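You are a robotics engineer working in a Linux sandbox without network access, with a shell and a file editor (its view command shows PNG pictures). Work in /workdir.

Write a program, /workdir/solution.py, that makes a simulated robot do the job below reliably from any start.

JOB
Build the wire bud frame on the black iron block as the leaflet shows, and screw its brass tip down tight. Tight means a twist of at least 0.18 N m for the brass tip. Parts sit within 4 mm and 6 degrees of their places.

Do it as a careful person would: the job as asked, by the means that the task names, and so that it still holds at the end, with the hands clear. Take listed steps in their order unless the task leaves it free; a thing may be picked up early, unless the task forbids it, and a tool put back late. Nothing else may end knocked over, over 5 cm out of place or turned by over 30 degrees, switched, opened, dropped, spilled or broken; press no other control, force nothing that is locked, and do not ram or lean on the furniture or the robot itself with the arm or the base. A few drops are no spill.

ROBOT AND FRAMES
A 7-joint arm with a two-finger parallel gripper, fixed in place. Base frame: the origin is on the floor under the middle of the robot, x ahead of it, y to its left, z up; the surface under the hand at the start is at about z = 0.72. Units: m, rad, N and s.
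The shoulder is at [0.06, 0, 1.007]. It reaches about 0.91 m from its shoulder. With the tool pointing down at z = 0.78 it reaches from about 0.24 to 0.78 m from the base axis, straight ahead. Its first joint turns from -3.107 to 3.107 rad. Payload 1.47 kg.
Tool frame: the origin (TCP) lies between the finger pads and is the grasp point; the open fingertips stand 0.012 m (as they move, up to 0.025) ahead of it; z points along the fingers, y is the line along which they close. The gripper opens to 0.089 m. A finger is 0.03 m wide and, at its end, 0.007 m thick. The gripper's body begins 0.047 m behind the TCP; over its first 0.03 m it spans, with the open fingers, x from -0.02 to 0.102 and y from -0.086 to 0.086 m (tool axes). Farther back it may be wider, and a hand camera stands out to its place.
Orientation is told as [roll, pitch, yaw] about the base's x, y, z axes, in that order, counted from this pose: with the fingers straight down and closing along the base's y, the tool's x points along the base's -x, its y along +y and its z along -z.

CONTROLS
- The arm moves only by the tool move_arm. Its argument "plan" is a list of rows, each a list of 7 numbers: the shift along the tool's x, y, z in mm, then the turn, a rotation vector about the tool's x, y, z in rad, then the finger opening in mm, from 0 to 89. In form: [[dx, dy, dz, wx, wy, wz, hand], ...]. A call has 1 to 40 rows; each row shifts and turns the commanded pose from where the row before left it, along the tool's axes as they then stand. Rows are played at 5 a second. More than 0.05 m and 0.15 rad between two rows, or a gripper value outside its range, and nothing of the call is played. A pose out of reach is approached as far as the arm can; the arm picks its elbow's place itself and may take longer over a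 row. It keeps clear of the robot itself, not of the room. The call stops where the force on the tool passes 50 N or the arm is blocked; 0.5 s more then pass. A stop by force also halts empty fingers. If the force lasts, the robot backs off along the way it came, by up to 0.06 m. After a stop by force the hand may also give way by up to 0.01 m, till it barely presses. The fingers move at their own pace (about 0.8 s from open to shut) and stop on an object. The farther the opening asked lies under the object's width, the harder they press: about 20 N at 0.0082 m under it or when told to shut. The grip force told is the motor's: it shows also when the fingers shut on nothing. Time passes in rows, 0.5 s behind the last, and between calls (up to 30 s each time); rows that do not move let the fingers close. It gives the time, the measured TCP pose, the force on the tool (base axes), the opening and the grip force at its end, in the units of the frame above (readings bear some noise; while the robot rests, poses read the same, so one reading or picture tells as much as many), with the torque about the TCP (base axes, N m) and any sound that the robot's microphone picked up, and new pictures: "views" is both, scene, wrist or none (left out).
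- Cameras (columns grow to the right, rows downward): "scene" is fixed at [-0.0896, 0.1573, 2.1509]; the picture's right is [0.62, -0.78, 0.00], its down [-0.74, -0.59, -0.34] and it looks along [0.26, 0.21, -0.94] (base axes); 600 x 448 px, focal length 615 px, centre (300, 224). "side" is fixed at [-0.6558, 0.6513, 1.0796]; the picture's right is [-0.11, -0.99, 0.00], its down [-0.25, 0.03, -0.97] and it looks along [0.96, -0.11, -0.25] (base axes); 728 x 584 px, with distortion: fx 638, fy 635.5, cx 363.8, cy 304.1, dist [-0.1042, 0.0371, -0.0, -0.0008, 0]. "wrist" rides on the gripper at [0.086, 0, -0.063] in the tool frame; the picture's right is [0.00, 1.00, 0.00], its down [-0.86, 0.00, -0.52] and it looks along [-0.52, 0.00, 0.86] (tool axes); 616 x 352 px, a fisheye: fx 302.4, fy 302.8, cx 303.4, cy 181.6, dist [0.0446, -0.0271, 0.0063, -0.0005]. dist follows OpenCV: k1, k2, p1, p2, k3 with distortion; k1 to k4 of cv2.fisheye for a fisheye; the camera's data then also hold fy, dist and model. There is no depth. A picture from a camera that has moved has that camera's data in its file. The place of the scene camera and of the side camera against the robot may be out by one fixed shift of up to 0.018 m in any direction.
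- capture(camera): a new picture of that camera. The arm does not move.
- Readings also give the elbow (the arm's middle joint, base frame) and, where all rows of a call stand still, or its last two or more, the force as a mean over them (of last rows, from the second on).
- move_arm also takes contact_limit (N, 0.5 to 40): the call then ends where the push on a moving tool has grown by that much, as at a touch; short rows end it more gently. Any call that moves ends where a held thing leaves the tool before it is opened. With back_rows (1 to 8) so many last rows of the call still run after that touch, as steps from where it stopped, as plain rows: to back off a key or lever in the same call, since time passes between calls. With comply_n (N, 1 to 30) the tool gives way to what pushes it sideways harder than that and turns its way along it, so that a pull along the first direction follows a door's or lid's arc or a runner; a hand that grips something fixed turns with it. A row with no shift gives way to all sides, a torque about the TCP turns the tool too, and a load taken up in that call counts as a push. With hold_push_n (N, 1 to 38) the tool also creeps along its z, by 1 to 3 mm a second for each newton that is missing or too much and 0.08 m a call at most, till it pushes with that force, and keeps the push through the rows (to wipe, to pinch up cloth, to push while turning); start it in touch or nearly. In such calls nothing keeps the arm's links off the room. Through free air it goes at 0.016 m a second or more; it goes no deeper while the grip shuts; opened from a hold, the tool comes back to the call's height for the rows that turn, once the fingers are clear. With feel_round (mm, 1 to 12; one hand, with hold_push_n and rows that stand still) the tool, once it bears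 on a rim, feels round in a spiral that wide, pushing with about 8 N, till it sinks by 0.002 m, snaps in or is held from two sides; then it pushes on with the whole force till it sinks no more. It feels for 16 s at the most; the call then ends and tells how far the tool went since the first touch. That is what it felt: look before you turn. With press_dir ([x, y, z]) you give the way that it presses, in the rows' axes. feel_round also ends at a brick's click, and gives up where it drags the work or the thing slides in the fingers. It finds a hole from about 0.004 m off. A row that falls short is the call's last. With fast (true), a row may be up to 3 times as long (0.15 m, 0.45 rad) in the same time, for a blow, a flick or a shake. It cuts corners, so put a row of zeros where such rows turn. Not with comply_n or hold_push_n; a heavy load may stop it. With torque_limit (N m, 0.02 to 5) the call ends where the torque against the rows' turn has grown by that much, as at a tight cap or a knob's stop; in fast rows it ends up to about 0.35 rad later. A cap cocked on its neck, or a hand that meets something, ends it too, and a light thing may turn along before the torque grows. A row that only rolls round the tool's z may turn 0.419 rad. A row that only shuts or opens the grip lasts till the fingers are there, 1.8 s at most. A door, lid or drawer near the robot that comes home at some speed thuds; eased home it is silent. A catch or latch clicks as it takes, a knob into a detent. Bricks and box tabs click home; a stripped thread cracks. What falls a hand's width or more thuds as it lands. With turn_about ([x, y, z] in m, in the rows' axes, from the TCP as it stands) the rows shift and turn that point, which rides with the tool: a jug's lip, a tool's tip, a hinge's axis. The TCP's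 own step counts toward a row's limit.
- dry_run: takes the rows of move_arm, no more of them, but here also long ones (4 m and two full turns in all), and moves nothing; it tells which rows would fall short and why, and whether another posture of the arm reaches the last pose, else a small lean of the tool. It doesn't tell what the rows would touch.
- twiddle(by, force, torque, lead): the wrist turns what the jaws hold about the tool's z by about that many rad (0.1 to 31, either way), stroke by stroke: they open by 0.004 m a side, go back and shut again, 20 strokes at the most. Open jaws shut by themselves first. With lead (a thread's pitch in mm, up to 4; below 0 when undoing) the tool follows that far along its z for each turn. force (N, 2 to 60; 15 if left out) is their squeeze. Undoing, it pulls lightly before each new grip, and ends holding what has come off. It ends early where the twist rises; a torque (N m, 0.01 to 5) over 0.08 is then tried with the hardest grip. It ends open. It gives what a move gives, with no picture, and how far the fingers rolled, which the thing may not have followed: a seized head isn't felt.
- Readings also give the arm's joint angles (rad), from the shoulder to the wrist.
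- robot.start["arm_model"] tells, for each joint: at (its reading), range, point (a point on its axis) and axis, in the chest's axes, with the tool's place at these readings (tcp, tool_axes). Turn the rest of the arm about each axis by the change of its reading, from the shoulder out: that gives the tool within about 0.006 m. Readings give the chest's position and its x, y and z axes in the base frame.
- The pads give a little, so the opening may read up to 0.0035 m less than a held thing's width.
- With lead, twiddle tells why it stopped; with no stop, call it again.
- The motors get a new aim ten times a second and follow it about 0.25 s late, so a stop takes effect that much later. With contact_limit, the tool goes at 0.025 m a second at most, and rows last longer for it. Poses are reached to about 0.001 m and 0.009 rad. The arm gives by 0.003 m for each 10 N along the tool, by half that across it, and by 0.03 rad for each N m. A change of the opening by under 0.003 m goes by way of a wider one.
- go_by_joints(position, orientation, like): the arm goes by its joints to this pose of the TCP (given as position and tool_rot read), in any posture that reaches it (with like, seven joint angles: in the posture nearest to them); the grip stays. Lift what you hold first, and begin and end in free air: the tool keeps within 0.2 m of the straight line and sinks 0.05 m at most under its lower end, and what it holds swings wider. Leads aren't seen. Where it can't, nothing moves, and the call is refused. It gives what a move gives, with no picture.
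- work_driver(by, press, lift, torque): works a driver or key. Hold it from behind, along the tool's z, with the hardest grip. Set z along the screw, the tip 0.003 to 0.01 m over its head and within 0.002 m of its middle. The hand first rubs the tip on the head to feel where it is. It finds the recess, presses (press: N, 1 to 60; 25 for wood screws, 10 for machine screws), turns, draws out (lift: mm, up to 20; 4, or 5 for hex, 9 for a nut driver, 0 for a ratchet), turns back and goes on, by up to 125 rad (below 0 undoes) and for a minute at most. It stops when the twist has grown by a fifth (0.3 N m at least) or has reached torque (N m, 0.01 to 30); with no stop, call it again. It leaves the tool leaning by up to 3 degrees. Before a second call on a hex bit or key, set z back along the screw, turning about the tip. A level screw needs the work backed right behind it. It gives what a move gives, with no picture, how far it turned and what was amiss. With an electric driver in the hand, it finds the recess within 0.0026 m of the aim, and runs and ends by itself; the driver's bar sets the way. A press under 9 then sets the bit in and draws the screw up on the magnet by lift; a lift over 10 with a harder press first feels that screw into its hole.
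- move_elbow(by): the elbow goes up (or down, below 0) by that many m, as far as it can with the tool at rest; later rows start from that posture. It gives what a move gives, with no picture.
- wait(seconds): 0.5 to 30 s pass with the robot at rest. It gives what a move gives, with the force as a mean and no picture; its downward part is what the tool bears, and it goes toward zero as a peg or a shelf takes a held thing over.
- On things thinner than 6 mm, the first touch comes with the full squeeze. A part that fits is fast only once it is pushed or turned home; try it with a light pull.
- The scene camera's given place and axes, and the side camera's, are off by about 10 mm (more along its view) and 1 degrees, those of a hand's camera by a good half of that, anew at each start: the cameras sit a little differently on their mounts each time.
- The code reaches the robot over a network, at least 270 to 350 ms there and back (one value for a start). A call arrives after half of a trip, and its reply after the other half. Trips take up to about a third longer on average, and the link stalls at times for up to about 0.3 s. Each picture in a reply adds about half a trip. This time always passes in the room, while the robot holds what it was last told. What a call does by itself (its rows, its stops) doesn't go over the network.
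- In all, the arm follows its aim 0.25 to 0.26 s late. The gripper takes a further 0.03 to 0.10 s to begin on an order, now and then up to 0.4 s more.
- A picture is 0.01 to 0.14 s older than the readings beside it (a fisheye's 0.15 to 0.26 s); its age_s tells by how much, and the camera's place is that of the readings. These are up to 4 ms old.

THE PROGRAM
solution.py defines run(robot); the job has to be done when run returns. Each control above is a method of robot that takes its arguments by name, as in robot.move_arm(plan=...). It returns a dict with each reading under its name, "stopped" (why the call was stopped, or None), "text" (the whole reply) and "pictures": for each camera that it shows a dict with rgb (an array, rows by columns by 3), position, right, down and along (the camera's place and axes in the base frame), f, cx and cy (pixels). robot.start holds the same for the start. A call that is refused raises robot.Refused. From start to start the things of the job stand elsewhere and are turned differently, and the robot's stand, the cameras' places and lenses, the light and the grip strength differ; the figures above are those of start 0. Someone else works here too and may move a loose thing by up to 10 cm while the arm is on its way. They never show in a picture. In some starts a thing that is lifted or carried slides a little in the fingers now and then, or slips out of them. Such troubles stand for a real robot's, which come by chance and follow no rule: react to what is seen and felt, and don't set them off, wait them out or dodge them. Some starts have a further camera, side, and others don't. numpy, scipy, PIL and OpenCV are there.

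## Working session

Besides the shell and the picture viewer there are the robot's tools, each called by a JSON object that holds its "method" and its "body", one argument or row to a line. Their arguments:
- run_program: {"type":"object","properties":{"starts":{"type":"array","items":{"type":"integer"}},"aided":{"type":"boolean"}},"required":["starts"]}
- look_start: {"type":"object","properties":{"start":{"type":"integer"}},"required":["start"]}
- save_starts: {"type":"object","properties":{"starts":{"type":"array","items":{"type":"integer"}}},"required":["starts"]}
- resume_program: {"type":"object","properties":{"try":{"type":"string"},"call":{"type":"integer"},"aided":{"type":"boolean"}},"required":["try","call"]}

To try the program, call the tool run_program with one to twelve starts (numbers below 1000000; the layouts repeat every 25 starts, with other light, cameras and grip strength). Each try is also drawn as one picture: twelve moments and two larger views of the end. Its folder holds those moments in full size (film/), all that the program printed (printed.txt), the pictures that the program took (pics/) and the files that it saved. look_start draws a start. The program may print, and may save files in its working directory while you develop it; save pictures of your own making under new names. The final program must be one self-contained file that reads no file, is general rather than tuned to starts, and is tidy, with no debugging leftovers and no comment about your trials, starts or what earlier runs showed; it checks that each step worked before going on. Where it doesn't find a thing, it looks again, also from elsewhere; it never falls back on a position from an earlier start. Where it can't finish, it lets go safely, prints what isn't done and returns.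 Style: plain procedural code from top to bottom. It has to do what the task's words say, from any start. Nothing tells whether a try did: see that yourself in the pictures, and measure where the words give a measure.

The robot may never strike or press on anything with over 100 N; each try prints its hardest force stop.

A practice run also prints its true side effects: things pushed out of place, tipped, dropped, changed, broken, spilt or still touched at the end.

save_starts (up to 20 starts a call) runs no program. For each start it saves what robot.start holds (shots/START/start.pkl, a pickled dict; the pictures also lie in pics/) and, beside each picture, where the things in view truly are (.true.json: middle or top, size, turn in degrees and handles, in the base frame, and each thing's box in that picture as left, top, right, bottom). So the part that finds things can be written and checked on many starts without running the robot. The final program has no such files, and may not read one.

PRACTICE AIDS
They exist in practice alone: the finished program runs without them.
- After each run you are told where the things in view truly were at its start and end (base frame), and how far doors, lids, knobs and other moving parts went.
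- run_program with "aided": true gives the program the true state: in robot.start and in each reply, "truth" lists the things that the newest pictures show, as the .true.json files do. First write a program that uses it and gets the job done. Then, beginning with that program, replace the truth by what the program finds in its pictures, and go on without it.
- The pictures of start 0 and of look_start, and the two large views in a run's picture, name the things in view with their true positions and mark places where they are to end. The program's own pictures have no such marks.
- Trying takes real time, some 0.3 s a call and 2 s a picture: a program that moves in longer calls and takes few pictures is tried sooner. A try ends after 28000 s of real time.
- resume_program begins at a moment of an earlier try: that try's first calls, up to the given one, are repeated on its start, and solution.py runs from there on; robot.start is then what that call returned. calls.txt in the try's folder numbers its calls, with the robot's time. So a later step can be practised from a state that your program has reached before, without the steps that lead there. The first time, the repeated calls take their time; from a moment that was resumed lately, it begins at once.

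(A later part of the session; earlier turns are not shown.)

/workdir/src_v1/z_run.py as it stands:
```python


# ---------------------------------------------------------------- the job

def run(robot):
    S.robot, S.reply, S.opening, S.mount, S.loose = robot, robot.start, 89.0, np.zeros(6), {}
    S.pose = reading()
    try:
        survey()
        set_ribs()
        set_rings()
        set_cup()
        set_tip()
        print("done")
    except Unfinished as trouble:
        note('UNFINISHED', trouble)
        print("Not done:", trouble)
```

```bash
cd /workdir; cat src/l_ribs.py src/m_fallen.py src/z_run.py
```

```text
# ---------------------------------------------------------------- the ribs

def on_rib(foot, axes, offsets):
    """A point of a rib, given its foot and the axes of a tool that would grip it squarely."""
    return foot + offsets[0] * axes[:, 0] - offsets[1] * axes[:, 2]


def rib_tilt(stand):
    """How far the newest picture shows the rib in a slot or a holder to tilt outward; None if it shows none."""
    axes = upright(stand.yaw)
    expected = on_rib(stand.foot, axes, RIB_PRONG)
    seen, contrast = prong_end(wrist_picture(), expected + 0.008 * axes[:, 0], axes[:, 0], axes[:, 1], 0.017, 0.006)
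    note('look', (seen - expected) @ axes * 1000, contrast)
    return float((seen - expected) @ axes[:, 0] / 0.064) if contrast > 0.85 else None


def rib_grip(stand, tilt=0.0):
    """The tool pose that grips the rib in a slot or a holder."""
    axes = turn(heading(stand.yaw + np.pi / 2) * tilt) @ upright(stand.yaw)
    return within_reach(on_rib(stand.foot, axes, RIB_GRIP), axes, 0.642)


def grip_rib(stand, tilt=0.0):
    """Comes down over a standing rib and shuts the fingers on it. True if they hold it."""
    S.opening = 28.0
    place, axes = rib_grip(stand, tilt)
    play(arc(S.pose, within_reach(at_height(place, clear_height()), axes)))
    elbow_up()
    S.tag = 'down'
    if not play(carry(np.zeros(3), [place], axes, limit=0.642)):
        return False
    S.tag = 'closed'
    fingers(0.0, 3, views="wrist")
    return 1.5 < gap() < 5.0


def let_go_of_rib():
    fingers(16.0, 2)
    rise()


def stands_upright(stand):
    """Checks by eye, and in doubt by touch, that a rib stands in a slot or a holder; rights it if it is wedged."""
    missed = False
    for _ in range(5):
        S.tag = 'over'
        look_from(within_reach(at_height(rib_grip(stand)[0], clear_height()), upright(stand.yaw)))
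        tilt = None if missed else rib_tilt(stand)
        stand.filled = True
        if tilt is not None and abs(tilt) < 0.045:
            return True
        missed = not grip_rib(stand, tilt or 0.0)
        felt = 0.0 if missed else rib_tilt(stand) or 0.0
        if abs(felt) >= 0.045:
            S.tag = 'right'
            play(line(S.pose, rib_grip(stand, (tilt or 0.0) - felt), 0.006))
        let_go_of_rib()
        if abs(felt) < 0.045 and not (missed and tilt):
            stand.filled = not missed
            return stand.filled
    raise Unfinished("a rib does not stand upright")


def held_prong():
    """Where the held rib's lowest prong ends, along the tool's x; None if it is not seen."""
    place, axes = reading()
    expected = place + axes @ np.array([RIB_PRONG[0] - RIB_GRIP[0], 0.0, RIB_GRIP[1] - RIB_PRONG[1]])
    seen, contrast = prong_end(wrist_picture(), expected, axes[:, 0], axes[:, 1], 0.014, 0.002)
    note('prong', (in_tool(seen) - in_tool(expected)) * 1000, contrast)
    return in_tool(seen)[0] if contrast > 0.6 else None


def carry_rib(foot, stand):
    """Lifts the gripped rib and brings it just over a slot or a holder, a little outward of it."""
    beside = stand.foot + stand.depth * UP + 0.025 * heading(stand.yaw)
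    high = S.block[2] + RIB_HEIGHT + 0.011
    S.tag = 'lift'
    poses = line(S.pose, (S.pose[0] + 0.024 * UP, S.pose[1]), 0.008)
    poses += carry(foot, [at_height(where(foot), high)], S.pose[1], poses[-1])
    poses += arc(poses[-1], holding(foot, at_height(beside, high), upright(stand.yaw)))
    poses += carry(foot, [beside + 0.040 * UP], upright(stand.yaw), poses[-1], 0.64)
    if not play(poses, still=3, views="wrist") or gap() < 1.0:
        raise Lost


def lower_foot(foot, stand, depth, force=3.0):
    """Lowers the rib's foot to a depth under the mouth of a slot, or until it meets something. Gives its depth."""
    mouth = stand.foot[2] + stand.depth
    S.tag = 'push'
    move(S.pose[0] - (where(foot)[2] - mouth + depth) * UP, contact_limit=force)
    if gap() < S.opening + 1.0:
        raise Lost
    return mouth - where(foot)[2]


def feel_sag(foot, axes, stand):
    """Touches the rib's foot down beside a slot. Gives how much lower it hangs than was thought."""
    beside = stand.foot + stand.depth * UP + 0.007 * heading(stand.yaw + np.pi / 2)
    play(carry(foot, [beside + 0.040 * UP], axes, limit=0.643))
    sag = 0.5 * MM - lower_foot(foot, stand, 0.008, 2.0)
    move(S.pose[0] + 0.005 * UP, still=2, views="wrist")
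    return sag


def goes_home(foot, stand):
    """Tries the rib's foot on the slot below it and pushes it home; if it does not go in, lifts it again."""
    depth = lower_foot(foot, stand, stand.depth + 0.004)
    note('depth', depth * 1000, gap())
    if depth < 0.005:
        move(S.pose[0] + (depth + 0.005) * UP, still=2, views="wrist")
    elif depth < stand.depth - 0.003:
        lower_foot(foot, stand, stand.depth + 0.002, 6.0)
    return depth >= 0.005


def insert_rib(foot, before, stand):
    """Feels for the slot with the foot of a rib that may have slid in the fingers. True if the rib went in.

    before is where the prong was seen when the rib was gripped.
    """
    outward, aside = heading(stand.yaw), heading(stand.yaw + np.pi / 2)
    mouth, slid = stand.foot + stand.depth * UP, 0.0
    sag = max(0.0, feel_sag(foot, upright(stand.yaw), stand))
    for along, across in SLOT_PROBES:
        now = held_prong()
        slid = slid if before is None or now is None else now - before
        shift = 1.6 * (slid - 0.26 * sag) * (max(abs(slid), sag / 3) > 0.7 * MM) + along * MM
        point = foot + [shift, 0.0, sag]
        axes = turn(aside * max(0.0, shift - 0.002) / RIB_GRIP[1]) @ upright(stand.yaw)
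        target = mouth + across * MM * aside
        S.tag = 'aim'
        play(carry(point, [target + 0.005 * UP], axes, limit=0.643), still=2)
        aim(point, target, outward)
        miss = target - where(point)
        note('probe', along, across, 'slid', slid * 1000, 'sag', sag * 1000, 'shift', shift * 1000, 'miss', np.array([miss @ outward, miss @ aside]) * 1000)
        if goes_home(point, stand):
            return True
    return False


def move_rib(source, target):
    """Takes the rib from one slot or holder to another. Where it falls on the way, that is noted."""
    for _ in range(3):
        if not stands_upright(source):
            return
        S.fallen = source.foot
        if grip_rib(source):
            foot, before = in_tool(source.foot) * [1, 0, 1], held_prong()
            try:
                carry_rib(foot, target)
                if not insert_rib(foot, before, target):
                    source.filled, S.rib_width = False, RIB_THICKNESS
                    return lay_rib_down((foot - upright(0.0).T @ RIB_FOOT, upright(0.0).T))
            except Lost:
                note('LOST', S.reply['text'].splitlines()[-1][:50], S.reply['position'], [(t['centre'], t['tilt']) for t in S.reply.get('truth') or [] if t['name'] == 'wire rib' and t['tilt'] > 2])
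                S.fallen = where(foot)
            else:
                S.tag = 'open'
                source.filled, S.fallen = False, target.foot
                let_go_of_rib()
                stands_upright(target)
                return
        let_go_of_rib()
    source.filled = False


def set_ribs():
    """Fills the slots from the far side to the near one, each from the next holder on its own side."""
    disturbed = False
    for _ in range(40):
        empty = [index for index, slot in enumerate(S.slots) if not slot.filled]
        full = [index for index, holder in enumerate(S.holders) if holder.filled]
        if len(full) < len(empty):
            disturbed = True
            recover_rib()
        elif empty:
            move_rib(S.holders[min(full, key=lambda index: ((index - empty[0]) % 2, index))], S.slots[empty[0]])
        elif not disturbed or all([stands_upright(slot) for slot in S.slots]):
            return
    raise Unfinished("not all ribs stand in their slots")


# ---------------------------------------------------------------- a fallen rib

def find_rib():
    """Looks for the loose rib where it fell, then all along the table, and notes its pose. Gives the pictures."""
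    rise()
    S.opening = 10.0
    last = S.poses.pop(RIB.name, None)
    fall = at_height(S.fallen + 0.06 * heading(table_yaw()), table_height() + 0.03)
    places = sorted((on_table(0.04, leftward) + 0.03 * UP for leftward in span(0.36, 0.18)),
                    key=lambda place: np.linalg.norm(place - fall))
    for attempt, place in enumerate([None] * bool(last) + [fall, fall] + places):
        score, pose, pictures = RIB.match, last, []
        if place is not None:
            S.tag = 'ribsearch'
            yaws = bearing(place) + np.array([2.0, 0.7, -0.7, -2.0]) + 0.5 * (attempt % 2)
            pictures = [look_from(viewpoint(place, 0.36, yaw, 0.55, clear_height())) for yaw in yaws]
            score, pose = spot_rib(pictures, place, 0.26)
            note('ribsearch', score, pose[0] * 1000, pose[1][:, 1])
        if score > 0.6 * RIB.match:
            S.tag = 'ribstereo'
            pictures += two_views(pose[0], RIB, 0.3)
            score, pose = fit_rib(pictures, rough_rib(pictures, pose)[1])
            note('ribstereo', score, pose[0] * 1000, pose[1][:, 1], pose[1][:, 2])
            if score > RIB.match:
                S.poses[RIB.name], S.fallen = pose, pose[0]
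                return pictures
    raise Unfinished("a rib has fallen and was not found")


def rib_choices(pose, width):
    """Ways to take a loose rib by its edges or by its faces, like grip_choices; those cost less that can stand it up."""
    for outward, upward, slant in RIB_HOLDS:
        point = pose[0] + pose[1] @ (RIB_FOOT + np.array([outward, 0, upward]) * MM)
        if width == RIB_THICKNESS:
            for angle in span(np.pi, np.pi / 12):
                for camera_side in (0, np.pi):
                    square = pose[1] @ turn([0, angle, 0]) @ upright(camera_side)
                    yield point, square, 0.0, 4 + 3 * abs(angle) + 15 * (abs(angle) > 0.9 or upward < 100)
        elif slant is not None:
            way = -np.sign(pose[1][2, 1]) * pose[1][:, 1]
            for camera_side in (1, -1):
                along = camera_side * pose[1] @ [np.sin(slant), 0, np.cos(slant)]
                for lean in span(0.6, 0.1):
                    yield (point, np.stack([along, np.cross(way, along), way], 1), lean,
                           10 * abs(lean) + 4 * abs(slant) + 20 * (camera_side < 0 or upward < 100))


def plan_rib_grip(stands=None):
    """The cost and the tool pose of the best grip on the loose rib, among the given standing ribs; opens for it."""
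    pose = S.poses[RIB.name]
    others = np.vstack([obstacles(RIB, stands), placed(*pose, RIB.points)])
    cost, grip, width = min(((*best_grip(RIB, rib_choices(pose, width), width, others), width)
                             for width in (RIB_WIDTH, RIB_THICKNESS)), key=lambda plan: plan[0])
    S.opening, S.rib_width = open_for(width), width
    return cost, grip


def tool_for(held, pose):
    """The tool pose that puts a held part into a pose."""
    axes = pose[1] @ held[1].T
    return pose[0] - axes @ held[0], axes


def in_the_way(grip, stand):
    """Whether a rib in a slot or a holder would hinder the hand on its way down to a pose."""
    places = grip[0] + np.arange(0.0, 0.25, 0.03)[:, None] * UP
    return cost_of_points(placed(*standing(stand), RIB.points), places, np.tile(grip[1], (len(places), 1, 1)),
                          np.full(len(places), S.rib_width + 22)).max() >= BLOCKED


def overlap(upper, lower):
    """Whether some of the upper points lie straight over the lower ones."""
    offsets = upper[:, None] - lower
    return bool(((np.linalg.norm(offsets[..., :2], axis=-1) < 0.007) & (offsets[..., 2] > -0.003)).any())


def best_stand(held):
    """The slot or holder into which a rib so held is best put, with the others that have to be empty for it."""
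    best = BLOCKED, None, []
    for stand in S.slots + S.holders:
        place, axes = tool_for(held, standing(stand))
        cost = hindrance(place[None], axes[None], S.rib_width + 12, obstacles(RIB, []), (0.03, 0.07, 0.14, 0.2))[0]
        if cost < BLOCKED:
            empty = [other for other in S.slots + S.holders if other is stand or in_the_way((place, axes), other)]
            cost += 25 * sum(other.filled for other in empty) + 3 * (-axes[2, 2] < 0.5) * (abs(wrap(
                angle_of(axes[:, 2]) - bearing(place))) < 0.4)
            best = min(best, (cost, stand, empty), key=lambda plan: plan[0])
    note('stand', best[0], best[1] and best[1].foot * 1000, [other.filled for other in best[2]])
    return best[1:]


def make_room(stand, keep_empty):
    """Moves a standing rib to a slot or a holder that is not needed empty and is clear of the loose rib."""
    loose = placed(*S.poses[RIB.name], RIB.points)
    for target in S.slots + S.holders:
        if (not target.filled and not any(target is other for other in keep_empty)
                and cKDTree(loose).query(placed(*standing(target), np.vstack([RIB.points, RIB_FOOT])))[0].min() > 0.03):
            fallen = S.fallen
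            move_rib(stand, target)
            S.fallen = fallen
            return
    raise Unfinished("there is no room to stand a fallen rib up")


def over_everything(held):
    """A height of the tool at which the held rib clears the frame however it is turned."""
    return S.block[2] + 0.25 + np.linalg.norm(placed(*held, np.vstack([RIB.points, RIB_FOOT])), axis=1).max()


def see_held_rib(held):
    """Checks that the loose rib is still in the fingers, and measures in the newest picture how it sits there now."""
    if gap() < S.opening + 1.0:
        raise Lost
    place, axes = reading()
    pictures, pivot = [wrist_picture()], (place + axes @ [0.0, 0.0, 0.015], axes)
    pose = place + axes @ held[0], axes @ held[1]
    flat = S.rib_width == RIB_THICKNESS
    shifts, tilts = ([0.002, 0.0, 0.002], [0.0, 0.02, 0.0]) if flat else ([0.002, 0.001, 0.001], [0.03, 0.03, 0.03])
    score, (centre, turned) = fit_part(pictures, RIB, pose, shifts, tilts, pivot)
    note('heldrib', score, (in_tool(centre) - held[0]) * 1000, np.degrees(turn_of(axes.T @ turned @ held[1].T)), gap())
    return (in_tool(centre), axes.T @ turned) if score > 0.25 and not flat else held


def back_off(height):
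    """Lets the loose rib go, draws the fingers off it, and goes up to a height and back to the plain posture."""
    S.tag = 'backoff'
    fingers(S.rib_width + 12, 3)
    move(S.pose[0] - 0.035 * S.pose[1][:, 2], step=0.012)
    play(carry(np.zeros(3), [at_height(S.pose[0], height)], S.pose[1]))
    plain = within_reach(S.pose[0], upright(bearing(S.pose[0])))
    play(arc(S.pose, plain))
    go_by_joints(*plain)


def lay_rib_down(held):
    """Lays the held rib as flat as the grip allows on a free place, to take it anew from there."""
    height = over_everything(held)
    play(carry(np.zeros(3), [at_height(S.pose[0], height)], S.pose[1]))
    others, plans = obstacles(RIB), []
    for roll in span(np.pi, np.pi / 6):
        for pitch in (0.0, 0.4, 0.8, 1.2):
            for side, outward, inward in RIB_BEDS:
                for yaw in S.boards[side][1] + np.arange(4) * np.pi / 2:
                    axes = turn(UP * yaw) @ turn([0, np.pi / 2 - pitch, 0]) @ turn(UP * roll)
                    if (axes @ held[1].T)[2, 2] < -0.7:
                        centre = on_board(side, outward, inward)
                        points = placed(centre, axes, np.vstack([RIB.points, RIB_FOOT]))
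                        floor = ground(points, 0.003)
                        cost = (crowding(cKDTree(others[:, :2]).query(points[:, :2])[0].min() - 0.003, 0.03) + 20 * pitch
                                + 300 * np.ptp(floor) + 5 * (1 - abs(axes[2, 1]))
                                + 30 * ramp(stretch(centre + 0.02 * UP, TOOL_DOWN), 0.6, 0.65))
                        plans.append((cost, centre + ((floor - points[:, 2]).max() + 0.004) * UP, axes))
    costs, centres, attitudes = (np.array(column) for column in zip(*plans))
    axes = attitudes @ held[1].T
    places = centres - axes @ held[0]
    cost, best = cheapest(costs, lambda some: hindrance(places[some], axes[some], S.rib_width + 12, others))
    note('laydown', cost, costs[best], centres[best] * 1000, attitudes[best][:, 1], attitudes[best][:, 2])
    S.tag = 'laydown'
    play(arc(S.pose, within_reach(at_height(places[best], height), axes[best])))
    play(carry(np.zeros(3), [places[best] + 0.04 * UP], axes[best], limit=0.645))
    move(S.pose[0] - 0.04 * UP, contact_limit=2.0)
    S.poses[RIB.name], S.fallen = (where(held[0]), reading()[1] @ held[1]), where(held[0])
    back_off(clear_height() + 0.05)


def stand_rib_up(held):
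    """Lifts the loose rib and feels it into a slot or a holder; where that cannot be done, lays it down anew."""
    height = over_everything(held)
    S.tag = 'riblift'
    poses = line(S.pose, within_reach(S.pose[0] + 0.03 * UP, S.pose[1], 0.645), 0.008)
    play(poses + carry(np.zeros(3), [at_height(S.pose[0], height)], S.pose[1], poses[-1], 0.645), still=3, views="wrist")
    held = see_held_rib(held)
    stand, empty = best_stand(held)
    if not stand or any(other.filled for other in empty):
        return lay_rib_down(held)
    place, axes = tool_for(held, standing(stand))
    S.tag = 'ribturn'
    play(arc(S.pose, within_reach(at_height(place, height), axes)), still=3, views="wrist")
    held = see_held_rib(held)
    foot, axes = held[0] + held[1] @ RIB_FOOT, tool_for(held, standing(stand))[1]
    play(carry(foot, [at_height(stand.foot, where(foot)[2])], axes))
    sag = feel_sag(foot, axes, stand)
    foot = foot - sag * axes.T @ UP
    outward, aside = heading(stand.yaw), heading(stand.yaw + np.pi / 2)
    for along, across in WIDE_PROBES:
        aim(foot, stand.foot + (along * outward + across * aside) * MM, outward)
        note('wide', along, across, 'sag', sag * 1000)
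        if goes_home(foot, stand):
            S.fallen = stand.foot
            back_off(height)
            stands_upright(stand)
            return
    lay_rib_down(held)


def recover_rib():
    """Takes one step toward having the loose rib stand again: makes room for the hand, or takes the rib."""
    find_small_parts()
    pictures = find_rib()
    pose = S.poses[RIB.name]
    cost, grip = plan_rib_grip()
    if cost >= BLOCKED:
        cost, grip = plan_rib_grip([])
    if cost >= BLOCKED:
        raise Unfinished("a rib has fallen where the hand cannot take it")
    _, empty = best_stand((grip[1].T @ (pose[0] - grip[0]), grip[1].T @ pose[1]))
    empty = [stand for stand in S.slots + S.holders if in_the_way(grip, stand)
             or overlap(placed(*standing(stand), RIB.points), placed(*pose, RIB.points))] + empty
    for stand in empty:
        if stand.filled:
            note('make room', stand.foot * 1000)
            return make_room(stand, empty)
    grip = approach(RIB, pictures, plan_rib_grip)
    if grip and close_on(grip, S.rib_width):
        centre, axes = S.poses.pop(RIB.name)
        held = in_tool(centre), reading()[1].T @ axes
        try:
            stand_rib_up(held)
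        except Lost:
            note('LOST loose', S.reply['position'])
            S.fallen = where(held[0])
            play(carry(np.zeros(3), [at_height(S.pose[0], over_everything(held))], S.pose[1]))
            back_off(S.pose[0][2])


# ---------------------------------------------------------------- the job

def find_small_parts():
    """Makes sure that the places of the cup and the tip are known, so that the hand can keep clear of them."""
    for part in (CUP, TIP):
        if part.name not in S.poses:
            find_part(part)


def stand_clear():
    """Sets down whatever is still in the fingers, and takes the hand up and away from the work."""
    S.pose = reading()
    if gap() > S.opening + 1.0:
        move(S.pose[0] - 0.35 * UP, contact_limit=3.0)
        fingers(min(89.0, gap() + 12), 3)
    play(carry(np.zeros(3), [at_height(S.pose[0], max(S.pose[0][2], 1.13))], S.pose[1]))


def run(robot):
    S.robot, S.reply, S.opening, S.mount, S.poses = robot, robot.start, 89.0, np.zeros(6), {}
    S.pose = reading()
    shape_parts()
    remaining = ["ribs"] + [part.name for part in PARTS]
    try:
        survey()
        lay_out()
        set_ribs()
        remaining.pop(0)
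        find_small_parts()
        for part in PARTS:
            set_part(part)
            remaining.pop(0)
        print("The frame is built and its tip is tight.")
    except (Unfinished, robot.Refused) as trouble:
        note('UNFINISHED', trouble)
        print(f"Stopped: {trouble}. Not done: {', '.join(remaining)}.")
    stand_clear()
```

```bash
cd /workdir; cat src/h_survey.py src/i_room.py src/g_ribspot.py
```

```text
# ---------------------------------------------------------------- finding the work

def find_block():
    """Looks along the table until the block shows."""
    start = bearing(S.pose[0])
    for attempt, way in enumerate((0.6 * start, 0.0, 0.6, -0.6, 1.2, -1.2, 0.3, -0.3, 0.9, -0.9)):
        target = at_height(SHOULDER + 0.56 * heading(way), 0.75)
        pose = viewpoint(target, 0.44, way, 0.5, 1.08)
        if attempt == 0:
            go_by_joints(*pose)
        picture = look_from(pose)
        score, block, yaw = spot_block(picture, target, 0.45)
        if score > 0.1:
            picture = look_from(viewpoint(block, 0.42, bearing(block), 0.35, 1.05))
            score, S.block, S.yaw = spot_block(picture, block, 0.15)
            if score > 0.15:
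                return picture
    raise Unfinished("the iron block was not found")


def block_views(twist):
    """Poses all round the block, two of them leaning, from which the camera's mount can be told."""
    way = bearing(S.block)
    poses = []
    for yaw, slant, lean in ((2.3, 0.3, 0), (1.1, 0.55, 0.4), (0, 0.1, 0), (-1.1, 0.55, -0.4), (-2.3, 0.3, 0)):
        place, axes = viewpoint(S.block, 0.36 + 0.1 * abs(lean), way + yaw + twist, slant, 1.02)
        swing = turn(heading(way) * lean)
        poses.append((S.block + swing @ (place - S.block), swing @ axes))
    return poses


def find_board(picture, side):
    """Finds one parts board roughly and takes a picture from above it."""
    score, centre, yaw = spot_board(picture, side)
    if score < 0.3:
        centre, yaw = S.block + side * 0.28 * heading(bearing(S.block) + np.pi / 2), bearing(S.block)
    for distance in (0.38, 0.44, 0.40):
        picture = look_from(viewpoint(centre, distance, yaw, 0.3, 1.02))
        score, found, turned = spot_board(picture, side)
        if score > 0.5 and np.linalg.norm(found - centre) < 0.04:
            return picture, found, turned
        if score > 0.2:
            centre, yaw = found, turned
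    raise Unfinished("a parts board was not found")


def survey():
    """Finds the block and the two boards, and how the hand's camera sits on its mount."""
    move(at_height(S.pose[0], max(S.pose[0][2], 1.13)))
    pictures = [find_block()]
    boards = {1: find_board(pictures[0], 1)}
    pictures += [look_from(pose) for pose in block_views(0.0)]
    boards[-1] = find_board(pictures[0], -1)
    pictures += [boards[1][0], boards[-1][0]]
    for twist in (0.4, -0.4, None):
        count, scatter = fit_mount(pictures)
        note('mount', count, scatter, S.mount * 1000, S.block * 1000, np.degrees(S.yaw))
        if count >= 30 and scatter < 0.4:
            break
        if twist is None:
            raise Unfinished("the block's slots could not be measured")
        pictures = [look_from(pose) for pose in block_views(twist)]
    S.boards = {}
    for side, (picture, centre, yaw) in boards.items():
        centre, yaw, agreeing = fit_board([picture], at_height(centre, table_height() + BOARD_HEIGHT), yaw)
        note('board', side, centre * 1000, np.degrees(yaw), agreeing)
        if agreeing < 60:
            raise Unfinished("a parts board could not be measured")
        S.boards[side] = (centre, yaw)
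    score, S.leaflet = spot_leaflet(pictures)
    note('leaflet', score, S.leaflet[0] * 1000, np.degrees(S.leaflet[1]))
    if score < 0.3:
        S.leaflet = (on_table(0.115, 0.05), table_yaw())


def lay_out():
    """Notes the slots, the holders with their ribs, and the rings on their rails."""
    ways = sorted(S.yaw + np.arange(8) * np.pi / 4, key=lambda way: wrap(way - bearing(S.block)))
    S.slots = [SimpleNamespace(foot=S.block + SLOT_MIDDLE * heading(way) - SLOT_DEPTH * UP, yaw=way, depth=SLOT_DEPTH,
                               filled=False) for pair in zip(ways[4:], ways[3::-1]) for way in pair]
    S.holders = [SimpleNamespace(foot=on_board(side, *holder), yaw=S.boards[side][1], filled=True,
                                 depth=HOLDER_HEIGHT - BOARD_HEIGHT) for holder in HOLDERS for side in (1, -1)]
    S.poses = {ring.name: at_home(ring) for ring in RINGS}


def at_home(ring):
    height = BOARD_HEIGHT if ring is BAND else RAIL_HEIGHT
    return at_height(on_board(*ring.home), table_height() + height + ring.half), np.eye(3)


def on_board(side, outward, inward):
    """The point of a board that lies so far from its middle, away from the robot and toward the block."""
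    centre, yaw = S.boards[side]
    return centre + outward * heading(yaw) - side * inward * heading(yaw + np.pi / 2)



# ---------------------------------------------------------------- what is in the way

def table_yaw():
    return (S.boards[1][1] + S.boards[-1][1]) / 2


def on_table(outward, leftward):
    """The point of the table that lies so far from the block, away from the robot and to the left."""
    return at_height(S.block + outward * heading(table_yaw()) + leftward * heading(table_yaw() + np.pi / 2),
                     table_height())


def ground(points, margin=0.0):
    """The height of the table, the boards, the block or the leaflet within margin of each point."""
    heights = BLOCK_HEIGHT * (np.linalg.norm((points - S.block)[..., :2], axis=-1) < BLOCK_RADIUS + margin)
    for side, (centre, yaw) in S.boards.items():
        outward, inward = (points - centre) @ heading(yaw), (points - centre) @ heading(yaw - side * np.pi / 2)
        boxes = ([((0, 0), BOARD_HALF, BOARD_HEIGHT)] + [(*rail, RAIL_HEIGHT) for rail in RAILS[side]]
                 + [(holder, HOLDER_HALF, HOLDER_HEIGHT) for holder in HOLDERS])
        for middle, half, height in boxes:
            beyond = np.maximum(np.abs(outward - middle[0]) - half[0], np.abs(inward - middle[1]) - half[1])
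            heights = np.maximum(heights, height * (beyond < margin))
    edge, yaw = S.leaflet
    behind, aside = (points - edge) @ heading(yaw) + margin, (points - edge) @ heading(yaw + np.pi / 2)
    under = (np.abs(aside) < LEAFLET_HALF + margin) & (behind < LEAFLET_DEPTH + 2 * margin)
    return table_height() + np.maximum(heights, under * np.minimum(behind * LEAFLET_SLOPE, LEAFLET_HEIGHT))


def standing(stand):
    """The pose of a rib that stands upright in a slot or a holder."""
    axes = turn(UP * stand.yaw)
    return stand.foot - axes @ RIB_FOOT, axes


def obstacles(but, stands=None):
    """Points on the rod, on the standing ribs and on all parts but one."""
    rod = S.block + np.linspace(0, ROD_HEIGHT, 30)[:, None, None] * UP + circle(0.004, 0.0, 3)
    ribs = [placed(*standing(stand), RIB.points) for stand in (S.slots + S.holders if stands is None else stands)
            if stand.filled]
    parts = [placed(*S.poses[part.name], part.points) for part in PARTS if part is not but and part.name in S.poses]
    return np.vstack([*rod, *ribs, *parts])


def fingertip(opening):
    """How far the fingers' ends stand ahead of the TCP; they swing on links 55 mm long."""
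    return (55 * np.sqrt(1 - ((opening - 18) / 110) ** 2) - 30.5) * MM


def hand_boxes(openings):
    """For each opening, boxes round one half of the hand: four on the finger, knuckle, body, camera, wrist."""
    side, end = openings / 2, fingertip(openings) / MM
    boxes = [(-15, side, end - 17, 15, side + 7, end), (-15, side, end - 42, 15, side + 13, end - 17),
             (-15, side, end - 58, 15, side + 20, end - 42), (-15, side, -47, 15, side + 34, end - 58),
             (-13, 0, -90, 13, np.maximum(52, side + 42), -47), (-22, 0, -90, 22, 40, -47),
             (22, 0, -100, 110, 20, -54), (-45, 0, -290, 45, 50, -90)]
    return np.stack([np.stack(np.broadcast_arrays(side, *box)[1:], -1) for box in boxes], 1) * MM


def box_points(boxes):
    """Points on each of the hand's boxes and on its mirror image."""
    parts = np.stack(np.meshgrid(np.linspace(0, 1, 5), (0, 1), (0, 1)), -1).reshape(-1, 3)
    points = boxes[..., None, :3] * (1 - parts) + boxes[..., None, 3:] * parts
    return np.concatenate([points, points * [1, -1, 1]], -2)


def crowding(room, wanted):
    """The cost of having less room than is wanted; from BLOCKED on there is none."""
    return 3 * (1 - room / wanted).clip(0, 1) ** 2 + (room < 0) * (BLOCKED - 2000 * room)


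def cost_of_points(points, places, axes, openings):
    """For each tool pose, the cost of the hand's and the forearm's nearness to some points."""
    local = (points - places[:, None]) @ axes
    local[..., 1] = np.abs(local[..., 1])
    costs = np.zeros(len(places))
    for box, wanted in zip(hand_boxes(openings).swapaxes(0, 1), HAND_ROOM):
        beyond = np.maximum(box[:, None, :3] - local, local - box[:, None, 3:])
        room = np.maximum(np.maximum(beyond[..., 0], beyond[..., 1]), beyond[..., 2]).min(1)
        costs += crowding(room - 1.5 * MM, wanted)
    return costs + crowding(cKDTree(points).query(forearm(places, axes))[0].min(1) - FOREARM_RADIUS, 0.02)


def cost_of_ground(places, axes, openings):
    """For each tool pose, the cost of the hand's and the forearm's nearness to the ground."""
    costs = np.zeros(len(places))
    for box, wanted in zip(box_points(hand_boxes(openings)).swapaxes(0, 1), HAND_ROOM):
        points = placed(places, axes, box)
        room = [(points[..., 2] - ground(points, margin)).min(1) for margin in (0.2 * wanted, wanted)]
        costs += crowding(np.minimum(room[0], room[1].clip(0.3 * wanted)), wanted)
    arm = forearm(places, axes)
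    return costs + crowding((arm[..., 2] - ground(arm, 0.04)).min(1) - FOREARM_RADIUS, 0.02)


def forearm(places, axes):
    """Points along the forearm for each tool pose, with the elbow up."""
    arm = places - SHOULDER
    across = unit(arm - axes[..., 2] * (arm * axes[..., 2]).sum(-1, keepdims=True))
    wrist = arm - 0.247 * axes[..., 2] - 0.076 * across
    reach = np.linalg.norm(wrist, axis=-1, keepdims=True)
    rise = np.arccos(np.clip((reach ** 2 + 0.351 ** 2 - 0.298 ** 2) / (2 * 0.351 * reach), -1, 1))
    upward = unit(UP - wrist * wrist[:, 2:] / reach ** 2)
    toward_elbow = np.sin(rise) * upward - np.cos(rise) * wrist / reach
    return SHOULDER + wrist[:, None] + np.linspace(0, 0.3, 7)[:, None] * toward_elbow[:, None]


def cost_of_posture(places, axes):
    """For each tool pose, the cost of a stretched arm, a twisted wrist and a long turn to get there."""
    costs = crowding(0.647 - stretch(places, axes), 0.012)
    for index, pose in enumerate(zip(places, axes)):
        lean, roll = lean_and_roll(*pose)
        inward = lean @ heading(bearing(pose[0]) + np.pi / 2)
        costs[index] += (0.3 * abs(roll) + 5 * max(0.0, abs(roll) - 2.4) + 30 * max(0.0, inward - 0.5)
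                         + 0.5 * np.linalg.norm(turn_of(S.pose[1].T @ pose[1])))
    return costs


def hindrance(places, axes, opening, points, heights=(0.03, 0.07, 0.14)):
    """For each tool pose, the cost of coming down to it from these heights, past the ground and the points."""
    points = points[np.linalg.norm(level(places.mean(0)) - points * [1, 1, 0], axis=1) < 0.5]
    stages = [(places, axes)]
    for height in heights:
        stages.append(map(np.array, zip(*(within_reach(*pose, 0.645) for pose in zip(places + height * UP, axes)))))
    openings = np.broadcast_to(opening, len(places))
    costs = [cost_of_ground(*stage, openings) + cost_of_points(points, *stage, openings) for stage in map(tuple, stages)]
    return np.max(costs, 0) + cost_of_posture(places, axes)


def cheapest(costs, further):
    """The lowest total cost among some choices, and its index; further gives the rest of the cost for some indices."""
    best, order = (np.inf, 0), np.argsort(costs)
    for batch in np.split(order, np.arange(60, len(order), 60))[:25]:
        if costs[batch[0]] >= best[0]:
            break
        totals = costs[batch] + further(batch)
        best = min(best, (totals.min(), batch[totals.argmin()]))
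    return best


# ---------------------------------------------------------------- seeing a fallen rib

def mark_wires(picture, place):
    """Adds to a picture, for eight directions, how much each pixel stands out as an unknown wire near a place."""
    tone = picture["tone"]
    scale = max(2.5, 1.0 + 0.65 * RIB.wire / pixel_size(picture, place[None]))
    pixels = np.stack(np.meshgrid(np.arange(tone.shape[1]), np.arange(tone.shape[0])), -1)
    unknown = np.ones(tone.shape[:2], np.uint8)
    for pixel in project(picture, obstacles(RIB)).round().astype(int):
        cv2.circle(unknown, tuple(pixel.tolist()), 3, 0, -1)
    sharp, wide = [], []
    for along in heading(np.arange(8) * np.pi / 8)[:, :2]:
        left, right = (look_up(picture, pixels + way * scale * along[::-1] * [-1, 1], "tone") for way in (-1, 1))
        ridge = {"ridge": np.nan_to_num(np.tanh(np.sqrt(((tone - left) * (tone - right)).sum(-1).clip(0)) / 1.5))}
        wire = np.nan_to_num(np.mean([look_up(ridge, pixels + step * along, "ridge") for step in range(-3, 4)], 0))
        sharp.append((wire - cv2.GaussianBlur(wire, (0, 0), 1.6 * scale)) * unknown)
        spread = cv2.GaussianBlur(cv2.dilate(sharp[-1], np.ones((3, 3))), (0, 0), 0.6 * scale)
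        wide.append(spread - cv2.GaussianBlur(spread, (0, 0), 2.8 * scale))
    picture.update(sharp=np.vstack(sharp), wide=np.vstack(wide), any=cv2.dilate(np.max(sharp, 0), np.ones((2, 2))))


def rib_match(pictures, centres, axes, layer="sharp"):
    """How well a rib in each of these poses follows the wires in the pictures; what is seen end-on counts for less."""
    every = 1 if layer == "sharp" else 2
    points = placed(centres, axes, RIB.points[::every])
    directions = placed(0 * centres, axes, RIB.directions[::every])
    matches = []
    for picture in pictures:
        if layer not in picture:
            mark_wires(picture, centres.mean(0))
        pixels, sights = project(picture, points), unit(points - camera(picture)[0])
        steps = project(picture, points + MM * directions) - pixels
        rows = len(picture["tone"])
        inside = (pixels[..., 1] > 0) & (pixels[..., 1] < rows - 1)
        pixels[..., 1] += rows * (np.round(np.arctan2(steps[..., 1], steps[..., 0]) * 8 / np.pi) % 8)
        wires = np.nan_to_num(look_up(picture, pixels, layer)) * inside * np.sqrt(1 - (sights * directions).sum(-1) ** 2)
        facing = np.abs((axes[..., 1] * sights.mean(1)).sum(-1))
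        matches.append(2.5 * wires.mean(1) * (0.3 + 2 * facing).clip(0, 1))
    return np.mean(matches, 0)


def wire_points(pictures, centre, half):
    """The points over the table near centre at which all pictures agree best on a wire."""
    step = 2.5 * MM
    floor = patch(at_height(centre, table_height()), 0.0, span(half, step), span(half, step))
    cells = floor[:, :, None] + np.arange(0.0, 0.26, step)[:, None] * UP
    views = [np.nan_to_num(sample(picture, cells.reshape(len(cells), -1, 3), "any")) for picture in pictures]
    wires = np.sqrt(np.clip(views, 0, None)).mean(0).reshape(cells.shape[:3]) ** 2
    wires *= cells[..., 2] > ground(floor, -step)[..., None] - step
    wires *= (ground(floor) < table_height() + 0.04)[..., None] | (cells[..., 2] > ground(floor, step)[..., None] + step)
    peaks = np.argwhere(wires == ndimage.maximum_filter(wires, 3))
    return cells[tuple(peaks[np.argsort(-wires[tuple(peaks.T)])[:1500]].T)]


def frames_along(lines, asides):
    across = unit(np.cross(lines, asides))
    return np.stack([unit(lines), across, np.cross(unit(lines), across)], -1)


def rib_guesses(points, count=300000):
    """Many poses of a rib that pass through two of the points, those that pass near the most others first."""
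    random = np.random.default_rng(0)
    pairs = cKDTree(points).query_pairs(0.17, output_type="ndarray")
    pairs = pairs[np.linalg.norm(points[pairs[:, 0]] - points[pairs[:, 1]], axis=1) > 0.08]
    first, second = points[random.permuted(pairs[random.integers(len(pairs), size=count)], axis=1).T]
    own = RIB.points[np.argwhere(RIB.points[:, None, 2] < RIB.points[:, 2])]
    own = own[np.argsort(np.linalg.norm(own[:, 1] - own[:, 0], axis=1))]
    lengths = np.linalg.norm(second - first, axis=1) + random.normal(0, MM, count)
    low, high = own[np.searchsorted(np.linalg.norm(own[:, 1] - own[:, 0], axis=1), lengths)].swapaxes(0, 1)
    asides = np.where(random.random((count, 1)) < 0.5, UP, 0.0) * random.choice([-6, 6], (count, 1))
    axes = (frames_along(second - first, asides + random.normal(size=(count, 3)))
            @ frames_along(high - low, np.eye(3)[1]).swapaxes(1, 2))
    centres = first - (axes @ low[..., None])[..., 0]
    step, corner = 2.5 * MM, points.min(0) - 0.02
    empty = np.ones(((points.max(0) + 0.02 - corner) / step).astype(int), bool)
    empty[tuple(((points - corner) / step).round().astype(int).T)] = False
    nearness = np.exp(-(ndimage.distance_transform_edt(empty) / 2.2) ** 2)
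    index = ((placed(centres, axes, RIB.points[::4]) - corner) / step + 0.5).astype(int).clip(0, np.array(empty.shape) - 1)
    order = np.argsort(-nearness[index[..., 0], index[..., 1], index[..., 2]].mean(1))
    return centres[order], axes[order]


def rough_rib(pictures, pose):
    return best_pose(lambda *poses: rib_match(pictures, *poses, "wide"), pose, [0.005] * 3, [0.05, 0.05, 0.2], pose, 6)


def fit_rib(pictures, pose):
    return fit_part(pictures, RIB, pose, [0.002] * 3, [0.02, 0.02, 0.08])


def spot_rib(pictures, centre, half):
    """The match and the pose of a rib that lies or leans near centre, other than the standing ones."""
    for picture in pictures:
        mark_wires(picture, centre)
    centres, axes = (column[:15000] for column in rib_guesses(wire_points(pictures, centre, half)))
    guesses = []
    for index in np.argsort(-rib_match(pictures, centres, axes, "wide"))[:1000]:
        if len(guesses) < 20 and all(np.linalg.norm(centres[index] - other[0])
                                     + 0.02 * np.linalg.norm(axes[index] - other[1]) > 0.02 for other in guesses):
            guesses.append((centres[index], axes[index]))
    rough = sorted((rough_rib(pictures, pose) for pose in guesses), key=lambda fit: -fit[0])
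    note('rough', np.array([fit[0] for fit in rough[:8]]) * 100)
    return best_of(fit_rib(pictures, pose) for _, pose in rough[:3])
```

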